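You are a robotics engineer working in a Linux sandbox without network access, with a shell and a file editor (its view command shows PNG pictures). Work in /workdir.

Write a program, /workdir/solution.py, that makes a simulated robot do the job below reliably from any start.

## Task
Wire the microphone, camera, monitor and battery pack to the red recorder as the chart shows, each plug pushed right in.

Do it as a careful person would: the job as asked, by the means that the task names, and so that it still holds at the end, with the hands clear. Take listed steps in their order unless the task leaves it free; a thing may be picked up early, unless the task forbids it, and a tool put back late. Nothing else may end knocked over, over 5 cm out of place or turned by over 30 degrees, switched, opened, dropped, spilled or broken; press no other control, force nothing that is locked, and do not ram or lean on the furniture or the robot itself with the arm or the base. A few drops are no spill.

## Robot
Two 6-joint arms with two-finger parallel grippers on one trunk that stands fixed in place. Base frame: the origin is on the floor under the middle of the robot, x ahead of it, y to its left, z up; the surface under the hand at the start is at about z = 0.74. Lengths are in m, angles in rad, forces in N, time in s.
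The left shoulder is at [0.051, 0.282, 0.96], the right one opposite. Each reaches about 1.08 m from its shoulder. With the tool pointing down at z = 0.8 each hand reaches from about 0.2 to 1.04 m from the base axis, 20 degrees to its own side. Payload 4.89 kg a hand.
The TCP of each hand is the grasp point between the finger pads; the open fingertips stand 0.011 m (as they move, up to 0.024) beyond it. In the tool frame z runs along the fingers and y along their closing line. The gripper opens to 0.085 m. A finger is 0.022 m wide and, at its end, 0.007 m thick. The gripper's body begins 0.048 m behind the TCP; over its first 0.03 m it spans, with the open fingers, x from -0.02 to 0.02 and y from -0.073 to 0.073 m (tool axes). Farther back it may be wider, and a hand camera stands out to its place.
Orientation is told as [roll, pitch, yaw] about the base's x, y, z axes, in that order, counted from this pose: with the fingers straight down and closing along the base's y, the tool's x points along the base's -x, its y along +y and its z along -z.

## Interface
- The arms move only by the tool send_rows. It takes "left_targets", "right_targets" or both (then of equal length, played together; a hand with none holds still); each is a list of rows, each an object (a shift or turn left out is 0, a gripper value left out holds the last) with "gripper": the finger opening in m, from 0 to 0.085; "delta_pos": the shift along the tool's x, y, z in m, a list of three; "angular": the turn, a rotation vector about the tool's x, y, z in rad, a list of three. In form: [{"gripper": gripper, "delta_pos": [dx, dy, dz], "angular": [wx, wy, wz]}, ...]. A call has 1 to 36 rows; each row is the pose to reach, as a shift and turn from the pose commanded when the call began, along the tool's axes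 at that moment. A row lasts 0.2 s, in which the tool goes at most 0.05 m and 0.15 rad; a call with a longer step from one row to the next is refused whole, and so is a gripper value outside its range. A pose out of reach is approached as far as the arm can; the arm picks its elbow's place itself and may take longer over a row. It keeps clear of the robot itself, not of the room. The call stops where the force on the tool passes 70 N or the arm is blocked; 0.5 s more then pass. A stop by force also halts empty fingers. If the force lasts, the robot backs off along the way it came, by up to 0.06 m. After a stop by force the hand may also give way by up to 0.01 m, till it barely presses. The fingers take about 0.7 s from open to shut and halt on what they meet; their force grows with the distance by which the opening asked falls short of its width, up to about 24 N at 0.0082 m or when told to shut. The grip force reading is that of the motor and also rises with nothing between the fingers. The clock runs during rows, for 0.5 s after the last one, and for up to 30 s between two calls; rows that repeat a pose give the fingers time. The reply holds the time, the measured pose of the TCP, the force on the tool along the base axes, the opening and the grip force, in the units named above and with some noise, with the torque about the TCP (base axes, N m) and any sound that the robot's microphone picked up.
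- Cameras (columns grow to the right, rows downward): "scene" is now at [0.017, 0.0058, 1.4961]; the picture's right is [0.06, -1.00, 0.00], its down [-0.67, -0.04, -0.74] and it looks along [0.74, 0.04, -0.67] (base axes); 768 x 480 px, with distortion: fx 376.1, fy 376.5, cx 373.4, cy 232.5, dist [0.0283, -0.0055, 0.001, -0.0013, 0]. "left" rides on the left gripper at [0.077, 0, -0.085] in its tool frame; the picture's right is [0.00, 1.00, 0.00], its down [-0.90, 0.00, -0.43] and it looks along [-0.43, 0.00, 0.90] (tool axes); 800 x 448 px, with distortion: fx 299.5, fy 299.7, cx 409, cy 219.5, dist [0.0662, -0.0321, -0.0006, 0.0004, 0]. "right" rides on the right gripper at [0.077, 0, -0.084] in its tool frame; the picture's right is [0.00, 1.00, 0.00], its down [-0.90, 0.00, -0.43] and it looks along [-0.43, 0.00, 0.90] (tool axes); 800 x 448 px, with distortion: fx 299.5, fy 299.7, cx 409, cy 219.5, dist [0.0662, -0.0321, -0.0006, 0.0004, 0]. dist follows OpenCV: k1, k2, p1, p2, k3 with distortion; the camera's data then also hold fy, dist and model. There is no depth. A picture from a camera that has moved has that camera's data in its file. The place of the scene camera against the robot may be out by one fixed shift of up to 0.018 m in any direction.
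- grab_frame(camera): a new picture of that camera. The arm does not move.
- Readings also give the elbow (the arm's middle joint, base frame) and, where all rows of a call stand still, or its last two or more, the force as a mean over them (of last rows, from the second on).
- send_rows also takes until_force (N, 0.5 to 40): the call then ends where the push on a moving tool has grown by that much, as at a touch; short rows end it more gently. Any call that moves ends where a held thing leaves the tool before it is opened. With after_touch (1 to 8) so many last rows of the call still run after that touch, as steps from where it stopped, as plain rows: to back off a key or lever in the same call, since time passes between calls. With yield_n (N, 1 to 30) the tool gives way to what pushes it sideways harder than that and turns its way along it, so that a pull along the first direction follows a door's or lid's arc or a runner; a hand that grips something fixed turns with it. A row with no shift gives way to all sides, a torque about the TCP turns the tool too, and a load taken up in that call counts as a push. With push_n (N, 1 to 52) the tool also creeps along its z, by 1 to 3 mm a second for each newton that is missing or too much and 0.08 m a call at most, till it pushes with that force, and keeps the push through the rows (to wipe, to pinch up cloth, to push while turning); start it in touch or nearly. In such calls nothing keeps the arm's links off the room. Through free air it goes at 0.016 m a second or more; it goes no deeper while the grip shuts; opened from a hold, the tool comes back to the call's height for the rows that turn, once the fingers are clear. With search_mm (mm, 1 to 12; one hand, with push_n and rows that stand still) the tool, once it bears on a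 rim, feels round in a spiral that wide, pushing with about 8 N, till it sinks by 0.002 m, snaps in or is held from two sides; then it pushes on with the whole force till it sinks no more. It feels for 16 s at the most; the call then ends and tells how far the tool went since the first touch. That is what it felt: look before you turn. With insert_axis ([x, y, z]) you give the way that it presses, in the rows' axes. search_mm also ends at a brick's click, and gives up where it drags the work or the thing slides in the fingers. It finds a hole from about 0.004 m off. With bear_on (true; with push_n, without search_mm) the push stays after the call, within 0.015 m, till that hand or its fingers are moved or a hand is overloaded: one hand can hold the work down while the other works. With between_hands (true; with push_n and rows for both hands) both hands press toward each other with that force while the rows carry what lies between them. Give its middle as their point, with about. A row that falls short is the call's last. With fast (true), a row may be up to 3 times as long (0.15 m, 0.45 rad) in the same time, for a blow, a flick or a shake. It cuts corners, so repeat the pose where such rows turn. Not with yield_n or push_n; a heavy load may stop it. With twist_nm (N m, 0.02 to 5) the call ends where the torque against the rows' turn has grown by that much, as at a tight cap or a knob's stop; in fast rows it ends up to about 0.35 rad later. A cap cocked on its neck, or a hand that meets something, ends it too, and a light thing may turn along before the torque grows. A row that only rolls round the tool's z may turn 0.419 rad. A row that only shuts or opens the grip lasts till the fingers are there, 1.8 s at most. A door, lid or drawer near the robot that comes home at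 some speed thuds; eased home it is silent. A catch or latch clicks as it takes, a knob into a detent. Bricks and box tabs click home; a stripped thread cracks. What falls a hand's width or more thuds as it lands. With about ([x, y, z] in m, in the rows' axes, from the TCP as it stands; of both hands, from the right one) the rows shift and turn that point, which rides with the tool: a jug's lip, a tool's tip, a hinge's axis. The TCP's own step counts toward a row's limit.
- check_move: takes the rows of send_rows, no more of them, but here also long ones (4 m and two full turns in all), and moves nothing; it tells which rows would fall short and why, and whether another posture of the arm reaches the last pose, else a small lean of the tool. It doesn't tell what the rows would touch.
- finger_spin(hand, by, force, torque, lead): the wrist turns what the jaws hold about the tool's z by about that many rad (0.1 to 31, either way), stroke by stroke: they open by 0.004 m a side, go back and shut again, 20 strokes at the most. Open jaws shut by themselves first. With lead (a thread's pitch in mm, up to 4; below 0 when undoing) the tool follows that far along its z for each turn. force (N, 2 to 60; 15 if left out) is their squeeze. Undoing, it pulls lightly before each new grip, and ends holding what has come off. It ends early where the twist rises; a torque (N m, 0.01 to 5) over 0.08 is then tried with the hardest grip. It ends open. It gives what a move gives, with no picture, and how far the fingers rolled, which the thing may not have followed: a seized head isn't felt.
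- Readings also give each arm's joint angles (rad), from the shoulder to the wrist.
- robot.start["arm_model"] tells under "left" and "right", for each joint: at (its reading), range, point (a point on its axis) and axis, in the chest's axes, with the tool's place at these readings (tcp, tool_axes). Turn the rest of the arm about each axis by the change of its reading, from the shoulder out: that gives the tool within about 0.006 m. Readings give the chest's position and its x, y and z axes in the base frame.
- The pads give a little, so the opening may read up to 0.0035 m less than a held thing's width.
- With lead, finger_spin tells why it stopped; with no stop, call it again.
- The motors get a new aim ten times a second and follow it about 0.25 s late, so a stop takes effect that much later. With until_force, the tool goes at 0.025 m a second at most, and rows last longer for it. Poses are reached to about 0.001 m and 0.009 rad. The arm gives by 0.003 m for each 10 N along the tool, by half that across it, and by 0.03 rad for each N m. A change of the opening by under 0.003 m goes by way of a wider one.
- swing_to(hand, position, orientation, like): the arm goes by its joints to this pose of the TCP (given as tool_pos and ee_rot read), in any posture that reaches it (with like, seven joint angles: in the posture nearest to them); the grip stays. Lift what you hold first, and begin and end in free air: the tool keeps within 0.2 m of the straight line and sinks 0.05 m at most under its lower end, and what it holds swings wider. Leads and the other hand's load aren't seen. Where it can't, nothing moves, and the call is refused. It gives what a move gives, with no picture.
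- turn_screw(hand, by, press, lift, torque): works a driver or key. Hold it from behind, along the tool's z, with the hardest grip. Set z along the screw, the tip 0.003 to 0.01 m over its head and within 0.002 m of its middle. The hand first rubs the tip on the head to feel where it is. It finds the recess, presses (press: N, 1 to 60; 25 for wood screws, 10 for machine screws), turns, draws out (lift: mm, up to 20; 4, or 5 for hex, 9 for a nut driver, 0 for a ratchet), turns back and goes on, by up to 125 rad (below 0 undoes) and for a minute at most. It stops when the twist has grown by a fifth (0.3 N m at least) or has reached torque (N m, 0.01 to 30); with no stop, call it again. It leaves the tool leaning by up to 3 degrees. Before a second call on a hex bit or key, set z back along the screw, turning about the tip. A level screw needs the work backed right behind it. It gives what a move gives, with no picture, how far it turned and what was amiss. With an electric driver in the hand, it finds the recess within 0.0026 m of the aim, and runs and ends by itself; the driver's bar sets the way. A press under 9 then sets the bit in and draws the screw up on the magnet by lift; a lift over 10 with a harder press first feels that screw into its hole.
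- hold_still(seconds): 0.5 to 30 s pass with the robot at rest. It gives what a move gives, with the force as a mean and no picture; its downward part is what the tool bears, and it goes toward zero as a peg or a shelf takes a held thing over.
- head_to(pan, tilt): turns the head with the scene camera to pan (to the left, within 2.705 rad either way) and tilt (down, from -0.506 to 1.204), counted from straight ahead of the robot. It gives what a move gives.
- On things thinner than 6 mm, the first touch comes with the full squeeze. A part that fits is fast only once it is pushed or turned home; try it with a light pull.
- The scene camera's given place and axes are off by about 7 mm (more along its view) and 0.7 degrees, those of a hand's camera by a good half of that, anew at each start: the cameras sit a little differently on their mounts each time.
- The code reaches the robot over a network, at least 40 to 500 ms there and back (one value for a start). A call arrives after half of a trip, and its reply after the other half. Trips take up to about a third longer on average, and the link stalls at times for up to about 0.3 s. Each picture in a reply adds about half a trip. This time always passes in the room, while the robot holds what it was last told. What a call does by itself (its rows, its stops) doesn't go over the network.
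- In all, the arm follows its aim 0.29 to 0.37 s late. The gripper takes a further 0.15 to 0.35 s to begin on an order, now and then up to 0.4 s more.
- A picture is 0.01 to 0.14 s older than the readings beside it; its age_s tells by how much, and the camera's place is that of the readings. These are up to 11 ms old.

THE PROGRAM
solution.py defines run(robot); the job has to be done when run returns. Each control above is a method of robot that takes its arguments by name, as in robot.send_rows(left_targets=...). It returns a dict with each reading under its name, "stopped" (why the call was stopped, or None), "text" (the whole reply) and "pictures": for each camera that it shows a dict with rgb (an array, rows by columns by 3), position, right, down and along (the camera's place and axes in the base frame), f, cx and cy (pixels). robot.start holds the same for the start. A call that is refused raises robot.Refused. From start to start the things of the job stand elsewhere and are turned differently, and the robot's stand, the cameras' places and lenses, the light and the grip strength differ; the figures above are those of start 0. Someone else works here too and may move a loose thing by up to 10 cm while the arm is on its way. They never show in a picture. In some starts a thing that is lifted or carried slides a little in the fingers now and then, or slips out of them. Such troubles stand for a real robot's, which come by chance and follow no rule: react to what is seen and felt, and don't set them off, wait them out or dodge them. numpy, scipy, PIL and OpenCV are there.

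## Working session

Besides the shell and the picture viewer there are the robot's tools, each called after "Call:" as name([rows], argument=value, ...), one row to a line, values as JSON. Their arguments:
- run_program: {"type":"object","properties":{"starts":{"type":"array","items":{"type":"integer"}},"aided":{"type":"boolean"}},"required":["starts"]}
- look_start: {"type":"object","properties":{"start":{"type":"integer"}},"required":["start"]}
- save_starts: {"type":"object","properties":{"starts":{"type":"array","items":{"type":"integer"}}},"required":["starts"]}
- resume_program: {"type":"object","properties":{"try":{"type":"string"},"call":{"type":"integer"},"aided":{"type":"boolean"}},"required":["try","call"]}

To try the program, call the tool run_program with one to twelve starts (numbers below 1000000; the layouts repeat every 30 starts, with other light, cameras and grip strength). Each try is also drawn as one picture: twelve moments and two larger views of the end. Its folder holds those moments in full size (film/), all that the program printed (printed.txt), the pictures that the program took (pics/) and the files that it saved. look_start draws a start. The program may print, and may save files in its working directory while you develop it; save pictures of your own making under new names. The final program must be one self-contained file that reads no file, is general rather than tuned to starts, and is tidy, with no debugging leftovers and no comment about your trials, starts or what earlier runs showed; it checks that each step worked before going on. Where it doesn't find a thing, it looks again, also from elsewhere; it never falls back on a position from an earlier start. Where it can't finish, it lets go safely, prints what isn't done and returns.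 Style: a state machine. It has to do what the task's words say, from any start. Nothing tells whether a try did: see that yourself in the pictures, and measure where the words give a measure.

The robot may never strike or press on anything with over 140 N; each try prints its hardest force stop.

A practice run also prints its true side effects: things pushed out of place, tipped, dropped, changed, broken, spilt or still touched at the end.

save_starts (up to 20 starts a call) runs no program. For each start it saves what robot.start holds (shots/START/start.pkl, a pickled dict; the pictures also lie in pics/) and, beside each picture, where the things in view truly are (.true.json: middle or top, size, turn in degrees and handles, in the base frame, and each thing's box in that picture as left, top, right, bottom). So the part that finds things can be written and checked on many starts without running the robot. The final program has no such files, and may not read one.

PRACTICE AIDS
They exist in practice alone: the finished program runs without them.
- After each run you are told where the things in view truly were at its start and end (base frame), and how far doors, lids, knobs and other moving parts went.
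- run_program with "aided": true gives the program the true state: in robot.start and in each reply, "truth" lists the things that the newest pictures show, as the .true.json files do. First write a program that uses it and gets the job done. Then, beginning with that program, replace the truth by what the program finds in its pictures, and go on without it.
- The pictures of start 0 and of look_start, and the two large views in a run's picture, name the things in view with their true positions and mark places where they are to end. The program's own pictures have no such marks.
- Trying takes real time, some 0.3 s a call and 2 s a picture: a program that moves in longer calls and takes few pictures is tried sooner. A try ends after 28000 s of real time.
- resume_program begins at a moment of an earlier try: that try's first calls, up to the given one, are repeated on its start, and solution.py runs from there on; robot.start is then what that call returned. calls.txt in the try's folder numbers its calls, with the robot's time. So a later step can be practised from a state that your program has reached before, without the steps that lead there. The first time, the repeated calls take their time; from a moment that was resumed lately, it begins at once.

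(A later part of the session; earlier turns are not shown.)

View /workdir/view/a.png

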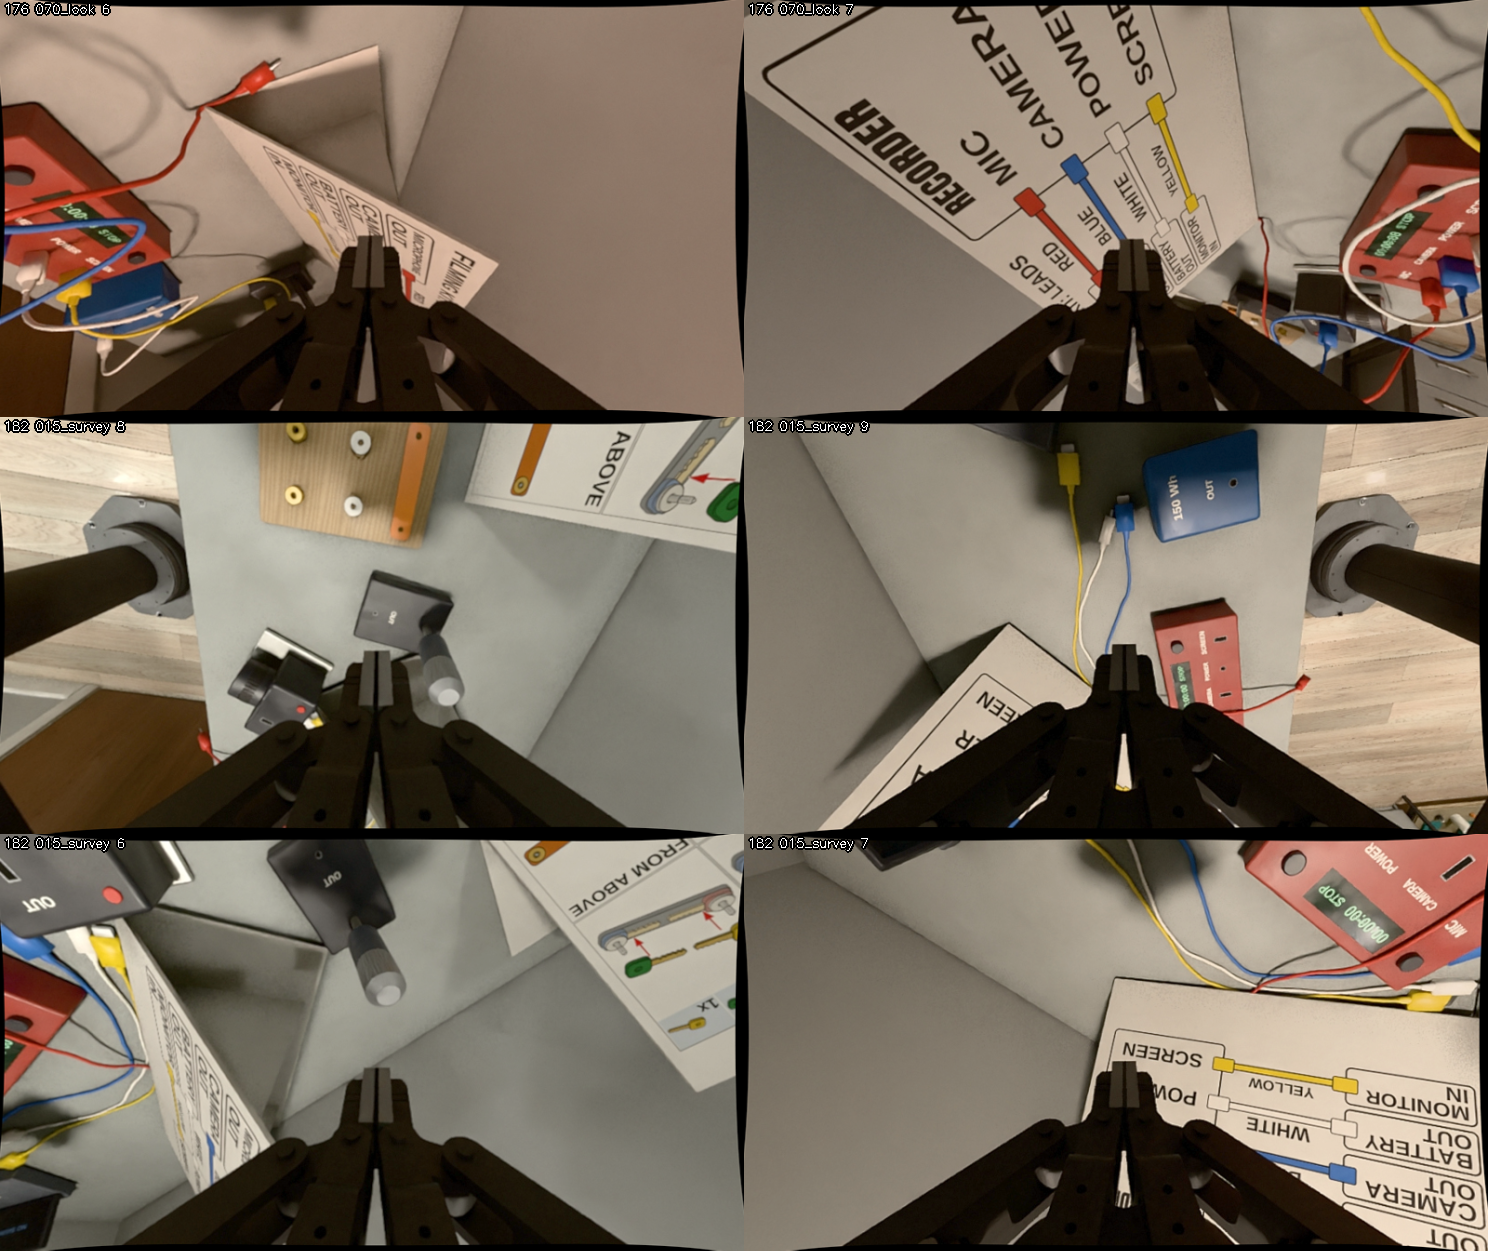

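```bash
cd /workdir && wc -l src/* && cat dev/dbg.py && cat src/g3_snags.py
```

```text
   175 src/a_head.py
   115 src/b_arm.py
   151 src/c_route.py
   181 src/d_view.py
   116 src/e1_devices.py
    60 src/e2_room.py
   263 src/e3_leads.py
   102 src/f_robot.py
   120 src/g1_plan.py
   277 src/g2_scene.py
   227 src/g3_snags.py
   527 src/h_job.py
  2314 total

# ======== development only
import pickle,time,os
np.set_printoptions(precision=3,suppress=True,linewidth=200)
_T0=time.time(); _N=[0]; _J=[None]; _CAP=4000; _STOP='snags'; _ALL=[s for p in WIRING.values() for s in p]; RELIEF=0.01
class _Abort(BaseException): pass
def _mm(v): return np.round(1000*np.asarray(v),1)
def _save(name,obj):
    _N[0]+=1; pickle.dump(obj,open(f'{_N[0]:03d}_{name}.pkl','wb'))
def _plain(o):
    if isinstance(o,Pose): return ('P',np.array(o.p),np.array(o.R))
    if isinstance(o,Socket): return ('S',_ALL.index(o))
    if isinstance(o,dict): return {_plain(k):_plain(v) for k,v in o.items()}
    if isinstance(o,(list,set)): return [_plain(v) for v in o]
    if isinstance(o,(Room,Scene,Mount,Move,Grasp,Snag)): return ('O',type(o).__name__,_plain(o.__dict__))
    return o
def _unplain(o):
    if isinstance(o,tuple) and o and isinstance(o[0],str):
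        if o[0]=='P': return Pose(o[1],o[2])
        if o[0]=='S': return _ALL[o[1]]
        if o[0]=='O':
            x=object.__new__(globals()[o[1]]); x.__dict__.update(_unplain(o[2]))
            if o[1]=='Scene' and isinstance(x.plugged,list): x.plugged={s:0.0 for s in x.plugged}; x.doubted=[]
            return x
    if isinstance(o,dict): return {_unplain(k):_unplain(v) for k,v in o.items()}
    if isinstance(o,list): return [_unplain(v) for v in o]
    return o
class _Robot:
    def __init__(s,r): s.r=r; s.start=r.start; s.Refused=r.Refused; s.calls=0; s.pics=[]; s.heard=[]
    def send_rows(s,**k):
        if time.time()-_T0>_CAP: print('TIME CAP'); raise _Abort
        s.calls+=1; o=s.r.send_rows(**k)
        h='left' if 'left_targets' in k else 'right'; st=(o['stopped'] or '').replace('; the commanded pose is now the measured one','')[:95]
        if o.get('heard'): s.heard.append(o['heard'])
        _F.write(f"{s.calls} t{o.get('clock',0):.0f} {h[0]} n{len(k[h+'_targets'])} {' '.join(f'{a[:5]}={b}' for a,b in k.items() if 'targ' not in a and 'axis' not in a)} p{_mm(o[h+'_tool_pos'])} F{np.array(o[h+'_ft_force']).round(1)} o{np.linalg.norm(o[OTHER[h]+'_ft_force']):.0f} T{np.linalg.norm(o[h+'_ft_torque']):.2f} w{o[h+'_gripper_width']:.4f} {(o.get('heard') or '').upper()} {st} {[v for a,v in o.items() if 'went' in a] or ''}\n"); _F.flush()
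        return o
    def grab_frame(s,camera):
        s.calls+=1; o=s.r.grab_frame(camera=camera); p=dict(o['pictures'][camera]); p['rgb']=cv2.imencode('.jpg',np.asarray(p['rgb'],np.uint8),[1,98,cv2.IMWRITE_JPEG_SAMPLING_FACTOR,cv2.IMWRITE_JPEG_SAMPLING_FACTOR_444])[1]
        if o.get('heard'): _log('HEARD AT PICTURE',o['heard'])
        s.pics.append((camera,p,{k:v for k,v in _J[0].arms.reading.items() if k not in('pictures','text','truth','arm_model')},o.get('truth'))); return o
def _log(*a): _F.write(' '.join(str(x) for x in a)+'\n'); _F.flush()
def _truth(r,name):
    T={tuple(t['centre']) for p in r.pics for t in (p[3] or []) if t['name']==name}; return np.array(list(T)).reshape(-1,3)
def _wrap(name):
    f=getattr(Job,name)
    def g(self):
        if name=='choose' and time.time()-_T0>_CAP: print('TIME CAP'); raise _Abort
        if name=='take' and _STOP=='snags': raise _Abort
        r=self.arms.robot; r.pics=[]; t=time.time(); c=time.process_time(); before=_plain(dict(mounts=self.mounts,scene=self.scene,move=self.move,snag=self.snag,history=self.history,calls=r.calls,reading={k:v for k,v in self.arms.reading.items() if k not in('pictures','text','truth','arm_model')}))
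        _log(f'== {name} (call {r.calls})')
        try: return f(self)
        except Trouble as e: _log('TROUBLE',e); print(f'[{_N[0]+1}]',end=' '); raise
        finally:
            _save(name,dict(before=before,after=_plain(dict(mounts=self.mounts,scene=self.scene,move=self.move,snag=self.snag)),pics=r.pics)) if r.pics or name in('choose','let_go','recover') else None
            m=self.move; sc=self.scene
            if name in('choose','take_caught','draw_nearer') and m: _log('   plan',m.hand,m.colour,m.socket or ('shift',_mm(m.spot.p-m.plug.p) if m.spot else '',m.spot.R[:,2].round(1) if m.spot else ''),f'cost {m.grasp.cost:.1f}/{m.cost:.1f} pitch {np.degrees(np.arccos(m.grasp.held.R[2,2])):.0f} roll {np.degrees(m.grasp.roll):.0f} plug',_mm(m.plug.p),m.plug.R[:,2].round(2),'w',m.grasp.width)
            if name in('look','survey') and sc and sc.loose:
                for col in LEADS:
                    T=_truth(r,col+' plug')
                    _log('  ',col,len(sc.cables[col]),'in',2-len(sc.open_sockets(col)),[(_mm(p.p).round().tolist(),round(float(np.degrees(np.arcsin(p.R[2,2])))),round(float(np.degrees(np.arcsin(p.R[2,1])))),_mm(min(T-p.p,key=np.linalg.norm)).round().tolist() if len(T) else '') for p in sc.loose[col]])
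                if self.snags: _log('   snags',[(s.colour,s.thing,s.entries and _mm([*s.entries.values(),*s.free.values()])) for s in self.snags])
                if sc.doubted: _log('   DOUBTED',len(sc.doubted))
            if name=='aim' and m and m.socket:
                P=self.arms.pose(m.hand)@m.grasp.held; T=_truth(r,m.colour+' plug'); k=LEADS[m.colour]
                _log('   inhand err',_mm(min(P.local(T),key=np.linalg.norm)-[0,0,(k.tip-RELIEF)/2]) if len(T) else '','mouth moved',_mm(sc.room.mouth(m.socket).p-_unplain(before['scene']).room.mouth(m.socket).p))
            _log(f'   {name} took {time.time()-t:.0f}s cpu {time.process_time()-c:.0f}s file {_N[0]}')
    g.__name__=name; setattr(Job,name,g)
for _n in ('survey','look','choose','take','aim','insert','press_again','lay_down','let_go','recover','finish','draw_nearer','take_caught','lead_round','hold_chart','draw_out','clasp_device','lift_off'):
    if hasattr(Job,_n): _wrap(_n)
_fd=find_device
def find_device(views,name,*a):
    o=_fd(views,name,*a)
    if len(views)==1 or o[1]<0.3: _log('   device',name,len(views),round(o[1],2))
    return o
def run(robot):
    global _F
    _F=open('log.txt','w'); r=_Robot(robot); j=_J[0]=Job(r)
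    try: j.run()
    except _Abort: pass
    finally: print('plugged',len(j.scene.plugged) if j.scene else None,'setbacks',j.setbacks,'calls',r.calls,[h for h in r.heard if h!='snap'],f'real {time.time()-_T0:.0f}s cpu {time.process_time():.0f}s')
# ------------------------------------------------------ leads that are caught

# Ways for a held plug: ahead and outward from the middle of the chart's foot, height over
# the table, and the plug's heading in degrees from outward round toward the robot.
NEARER = [(-0.010, 0.25, 0.001, 20), (-0.025, 0.237, 0, 62)]
ROUND_CORNER = [(-0.012, 0.25, 0.002, 20), (-0.026, 0.236, 0.010, 50), (-0.034, 0.218, 0.016, 80),
                (-0.036, 0.198, 0.018, 105)]
ALONG_FOOT = [(-0.015, 0.25, 0, 25), (-0.032, 0.225, 0, 70), (-0.034, 0.195, 0, 105), (-0.032, 0.16, 0, 125),
              (-0.03, 0.12, 0.01, 135), (-0.03, 0.06, 0.01, 135), (-0.03, 0.18, 0.004, 45)]
LED_ROUND = 0.135   # how far out the lead enters the chart after its plug has gone along the foot
LEANS, ROLLS = np.radians(range(-60, 61, 10)), np.radians(range(-165, 166, 15))
CLASP = 0.04        # the opening of fingers that carry a device between them


@dataclass
class Snag:
    """A lead that is caught under a device, or in the chart; the dicts go by the hand on each side."""
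    colour: str
    thing: str
    ends: dict             # the plug
    entries: dict = None   # how far out from the chart's middle the lead goes in
    free: dict = None      # the length of the lead from the plug to there

    @property
    def both_ends(self):
        return min(self.entries.values()) > CHART_WIDTH / 2 - 0.045

    @property
    def hand(self):
        """The hand that is to peel the lead out of the chart."""
        return "left" if self.both_ends else max(self.entries, key=self.entries.get)

    def heading(self, hand, chart):
        x, y, _ = self.ends[hand].R[:, 2] @ chart.R
        return np.degrees(np.arctan2(-y, -SIDE[hand] * x))

    def rest_of(self, way, hand, chart):
        """The part of a way round a corner that a plug still has before it."""
        return list(itertools.dropwhile(lambda place: place[3] < min(self.heading(hand, chart), 100), way))

    def peeling(self, chart):
        """A way that keeps the lead square to the chart's foot, and the length that is free at its end."""
        hand = self.hand
        entry, far_entry = self.entries[hand], LED_ROUND if self.both_ends else self.entries[OTHER[hand]]
        u, ahead, height = chart.local(self.ends[hand].p)
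        way = [(min(ahead, -0.025), -SIDE[hand] * u, height + 0.015, self.heading(hand, chart))]
        if entry > CHART_WIDTH / 2 - 0.02 and ahead > -0.04:
            way = self.rest_of(ROUND_CORNER, hand, chart)
        lengths = np.arange(self.free[hand] + 0.015, LEADS[self.colour].length + 0.02, 0.022)
        angles = np.interp(lengths, (0.05, 0.4), (108, 83))
        heights = np.minimum(0.42 * lengths, 0.095)
        reach = np.sqrt(lengths ** 2 - heights ** 2)
        outs = entry + self.free[hand] - lengths + reach * np.cos(np.radians(angles))
        line = np.column_stack([0.005 - reach * np.sin(np.radians(angles)), np.maximum(outs, -0.11), heights, angles])
        return np.vstack([way, line]), self.free[hand] + entry + far_entry


def ends_of(plugs):
    return dict(zip(HANDS, sorted(plugs, key=lambda plug: -plug.p[1])))


def depth_under(name, poses, places):
    """How far the deepest of some places lies inside a device's footprint; below 0 if outside."""
    _, half_u, _, half_v, _ = SOLIDS[name][0]
    u, v, _ = np.moveaxis(poses.inverse().points(places), -1, 0)
    return np.minimum(half_u - np.abs(u), half_v - np.abs(v)).max(-1)


def device_snags(scene):
    """Leads that lie straight, and yet across a device's footprint."""
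    for colour, plugs in scene.loose.items():
        if len(plugs) == 2 and distance(plugs[0].p, plugs[1].p) > LEADS[colour].length + 0.02:
            for name, pose in scene.room.devices.items():
                if depth_under(name, pose, np.linspace(plugs[0].p, plugs[1].p, 100)) > 0.012:
                    yield Snag(colour, name, ends_of(plugs))


def along_foot(sights, chart, colour):
    """Places on the table close before the chart where a lead's colour is seen."""
    strip, shape = chart @ Pose(np.array([-CHART_WIDTH / 2, -0.02, 0.002]), np.eye(3)), (420, 24)
    tints, weights = 0, 1e-3
    for sight in sights:
        laid, weight = sight.view.on_plane(sight.tints[colour] / TINT_UNIT, strip, 0.001, shape)
        free, depth = lay(sight.depth, sight.view.homography(strip, 0.001), shape, cv2.INTER_NEAREST)
        tints, weights = tints + laid * weight * (depth < free), weights + weight * (depth < free)
    j, i = np.nonzero(tints / weights > 0.6)
    return strip.points(0.001 * np.column_stack([i, j, 0 * i]))


def chart_snags(scene, sights):
    """Leads that can be followed from both plugs to the chart, and no further."""
    chart, half = scene.room.chart, CHART_WIDTH / 2
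    for colour, plugs in scene.loose.items():
        if len(plugs) < 2:
            continue
        ends = ends_of(plugs)
        seen = np.vstack([scene.cables[colour], along_foot(sights, chart, colour)])
        _, ahead, height = chart.local(seen).T
        seen = seen[(ahead < -0.08) | (height < 0.012)]   # the views agree on much that is not there
        places = np.vstack([[ends[hand].p for hand in HANDS], 0.004 * np.unique(np.round(seen / 0.004), axis=0)])
        tree = cKDTree(places)
        lengths = dijkstra(tree.sparse_distance_matrix(tree, 0.022), indices=[0, 1])
        last = np.argmax(np.nan_to_num(lengths, posinf=0), 1)
        u, ahead, _ = chart.local(places[last]).T
        outs = u * [-1, 1]
        if np.isinf(lengths[0, 1]) and ahead.min() > -0.015 and outs.max() < half + 0.05 and outs.sum() > 0.02:
            entries = np.minimum(outs, half)
            free = lengths[[0, 1], last] + outs - entries
            # A lead that leaves its plug right behind a corner is hooked there, whatever is seen beyond.
            for k, hand in enumerate(HANDS):
                u, ahead, _ = chart.local(ends[hand].p - 0.04 * ends[hand].R[:, 2])
                if ahead > -0.002 and abs(abs(u) - half) < 0.02:
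                    entries[k], free[k] = half, abs(u) - half + 0.04
            yield Snag(colour, "chart", ends, dict(zip(HANDS, entries)), dict(zip(HANDS, free)))


def way_points(chart, hand, way):
    """Places and headings along a way, in the base frame and at short steps."""
    way = np.array(way, float)
    steps = np.maximum(distance(way[1:, :3], way[:-1, :3]) / 0.035, np.abs(np.diff(way[:, 3])) / 32)
    legs = [np.linspace(a, b, int(count) + 2)[1:] for a, b, count in zip(way, way[1:], steps)]
    ahead, out, height, heading = np.vstack([way[0], *legs]).T
    heading = np.radians(heading)
    return (chart.points(np.column_stack([-SIDE[hand] * out, ahead, height + 0.002])),
            np.column_stack([-SIDE[hand] * np.cos(heading), -np.sin(heading), 0 * heading]) @ chart.R.T)


def turning_cost(angles):
    return 2 * angles ** 2 + 6 * angles ** 4


class Haul:
    """Every lean and wrist roll that a hand may have while its fingertips follow a way."""

    def __init__(self, hand, chart, way, obstacles):
        self.hand, self.angles = hand, combinations(LEANS, LEANS, ROLLS).T
        self.places, headings = way_points(chart, hand, way)
        self.stages, fingers = [], leaning_direction(self.angles[:, :2])
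        for place, heading in zip(self.places, headings):
            poses = from_coordinates(hand, np.column_stack([place - FINGERTIP * fingers, self.angles]))
            poses = poses.shifted(np.outer(fingertip_drop(poses.R, THICK), UP))
            centres, radii, room = arm_balls(hand, poses, body_balls(THICK))
            cost = nearness(obstacles.clearance(centres, radii) - 0.008, 0.006) + nearness(room - 0.004, 0.002)
            self.stages.append((poses, cost, heading, place[2] - TABLE))

    def plan(self, move):
        """The cost of taking a held plug along the way, and the best tool poses for it."""
        values, later = [], np.zeros((len(LEANS), len(LEANS), len(ROLLS)))
        for poses, cost, heading, height in reversed(self.stages):
            plug = poses.R @ move.grasp.held.R
            slope, twist = np.abs(plug[:, 2, 2]), 1 - plug[:, 2] @ move.plug.R[2]
            # Close to the chart little cable is free to bend, so that the heading counts most there.
            cost = cost + (12 if height < 0.03 else 2) * (1 - plug[..., 2] @ heading) + twist
            cost += 300 * np.maximum(0.028 * slope - 0.004 - height, 0)
            later = cost.reshape(later.shape) + later
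            values.insert(0, later.ravel())
            for axis, angles in enumerate((LEANS, LEANS, ROLLS)):
                turns = turning_cost(np.subtract.outer(angles, angles))
                later = np.moveaxis((np.moveaxis(later, axis, -1)[..., None, :] + turns).min(-1), -1, axis)
        angles, totals, path = to_coordinates(self.hand, move.grasp.tool)[3:], [], []
        for value, (poses, *_) in zip(values, self.stages):
            value = value + turning_cost(self.angles - angles).sum(1)
            angles = self.angles[np.argmin(value)]
            totals.append(value.min())
            path.append(poses[np.argmin(value)])
        return totals[0], path


def plan_hold(hand, chart, obstacles):
    """A pose for the shut fingers low on the chart's face, leaning away from the other hand."""
    across, lean, bearing, roll = combinations(np.arange(0, 0.19, 0.014), np.radians(range(25, 71, 5)),
                                               np.radians(range(-20, 71, 10)), np.arange(4) * np.pi / 2)
    places = chart_panel(chart).points(np.column_stack([-SIDE[hand] * across, 0 * across + 0.045, 0 * across]))
    z = leaning_direction(np.column_stack([np.cos(bearing), -SIDE[hand] * np.sin(bearing)]) * lean[:, None])
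    poses = Pose(places - FINGERTIP * z, frame(z, -AHEAD) @ turn(UP, roll))
    cost = 20 * np.abs(across - 0.06) + z[:, 2] + 2 * np.abs(z[:, 1] + 0.4 * SIDE[hand])
    cost += pose_cost(hand, poses, body_balls(0), obstacles)
    cost += HOPELESS * (arm_balls(hand, poses.shifted(0.015 * z), body_balls(0))[2] < 0.003)
    if cost.min() > HOPELESS:
        raise Trouble(f"the {hand} hand finds no place to hold the chart")
    return poses[np.argmin(cost)]


def spot_before_chart(move, chart, obstacles):
    """Where to lay a freed plug: well out, so that its lead lies straight along the chart's foot."""
    out, ahead = combinations(np.arange(0.22, 0.33, 0.01), (-0.012, -0.018, -0.024, -0.03))
    spots = chart @ Pose(np.column_stack([-SIDE[move.hand] * out, ahead, 0 * out + THICK / 2]),
                         frame(-SIDE[move.hand] * AHEAD, UP))
    cost = 40 * np.abs(out - abs(chart.local(move.plug.p)[0]) - 0.02) + 40 * np.abs(ahead + 0.018)
    cost += pose_cost(move.hand, laying(move.grasp, move.plug, spots), body_balls(0.022), obstacles)
    cost += nearness(obstacles.clearance(spots.points([(0, 0, 0), (0, 0, 0.02)]), 0.016, table=False), 0.003)
    return spots.shifted(0)[np.argmin(cost)]


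def clear_place(scene, snag):
    """A pose, little shifted and turned, at which a device stands clear of all leads."""
    du, dv, yaw = combinations(np.arange(-0.02, 0.021, 0.005), np.arange(-0.046, 0.047, 0.002),
                               np.radians(range(-24, 25, 3)))
    poses = scene.room.devices[snag.thing] @ Pose(np.column_stack([du, dv, 0 * du]), turn(UP, yaw))
    places = [np.linspace(*(plug.p for plug in plugs), 60) for plugs in scene.loose.values() if len(plugs) == 2]
    for name, pose in scene.room.devices.items():
        if name != snag.thing:
            u0, u1, v0, v1, _ = SOLIDS[name][0]
            corners = pose.points([(u0 - 0.02, v0, 0), (u1 + 0.02, v0, 0), (u1 + 0.02, v1, 0), (u0 - 0.02, v1, 0)])
            places += list(np.linspace(corners, np.roll(corners, 1, 0), 10))
    gap = -depth_under(snag.thing, poses, np.vstack(places))
    cost = nearness(gap - 0.011, 0.004) + (np.hypot(du, dv) / 0.042) ** 8 + (yaw / 0.4) ** 4
    return poses[np.argmin(cost)]


def plan_clasp(hand, scene, name, places, other_arm):
    """A tool pose in a device's axes, with both fingertips on its end, that suits some places of it."""
    _, half_u, _, _, top = SOLIDS[name][0]
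    lean, tilt, flip = combinations(np.radians(range(20, 61, 5)), np.radians(range(-30, 31, 10)), (0, np.pi))
    R = turn(AHEAD, tilt) @ turn(LEFT, -SIDE[hand] * lean) @ turn(UP, flip) @ FINGERS_DOWN
    edge = np.array([-SIDE[hand] * half_u, 0, top - 0.007]) - np.outer(np.abs(R[:, 2, 1]), UP) * CLASP / 2
    tool = Pose(edge - 0.011 * R[..., 0] * np.sign(SIDE[hand] * R[:, :1, 0]) - FINGERTIP * R[..., 2], R)
    cost = 3 * np.abs(lean - 0.6) + 4 * np.abs(tilt)
    for place in places:
        room = Room(scene.room.chart, {**scene.room.devices, name: place})
        obstacles = replace(scene, room=room).obstacles(other_arm)
        beside = place @ tool.shifted(-0.004 * SIDE[hand] * AHEAD)
        cost += pose_cost(hand, beside, body_balls(CLASP), obstacles)
        cost += nearness(obstacles.clearance(beside.points(finger_balls(CLASP)[:, :3]), 0.004), 0.002)
    if cost.min() > HOPELESS:
        raise Trouble(f"the {hand} hand cannot get at the {name}")
    return tool[np.argmin(cost)]
```

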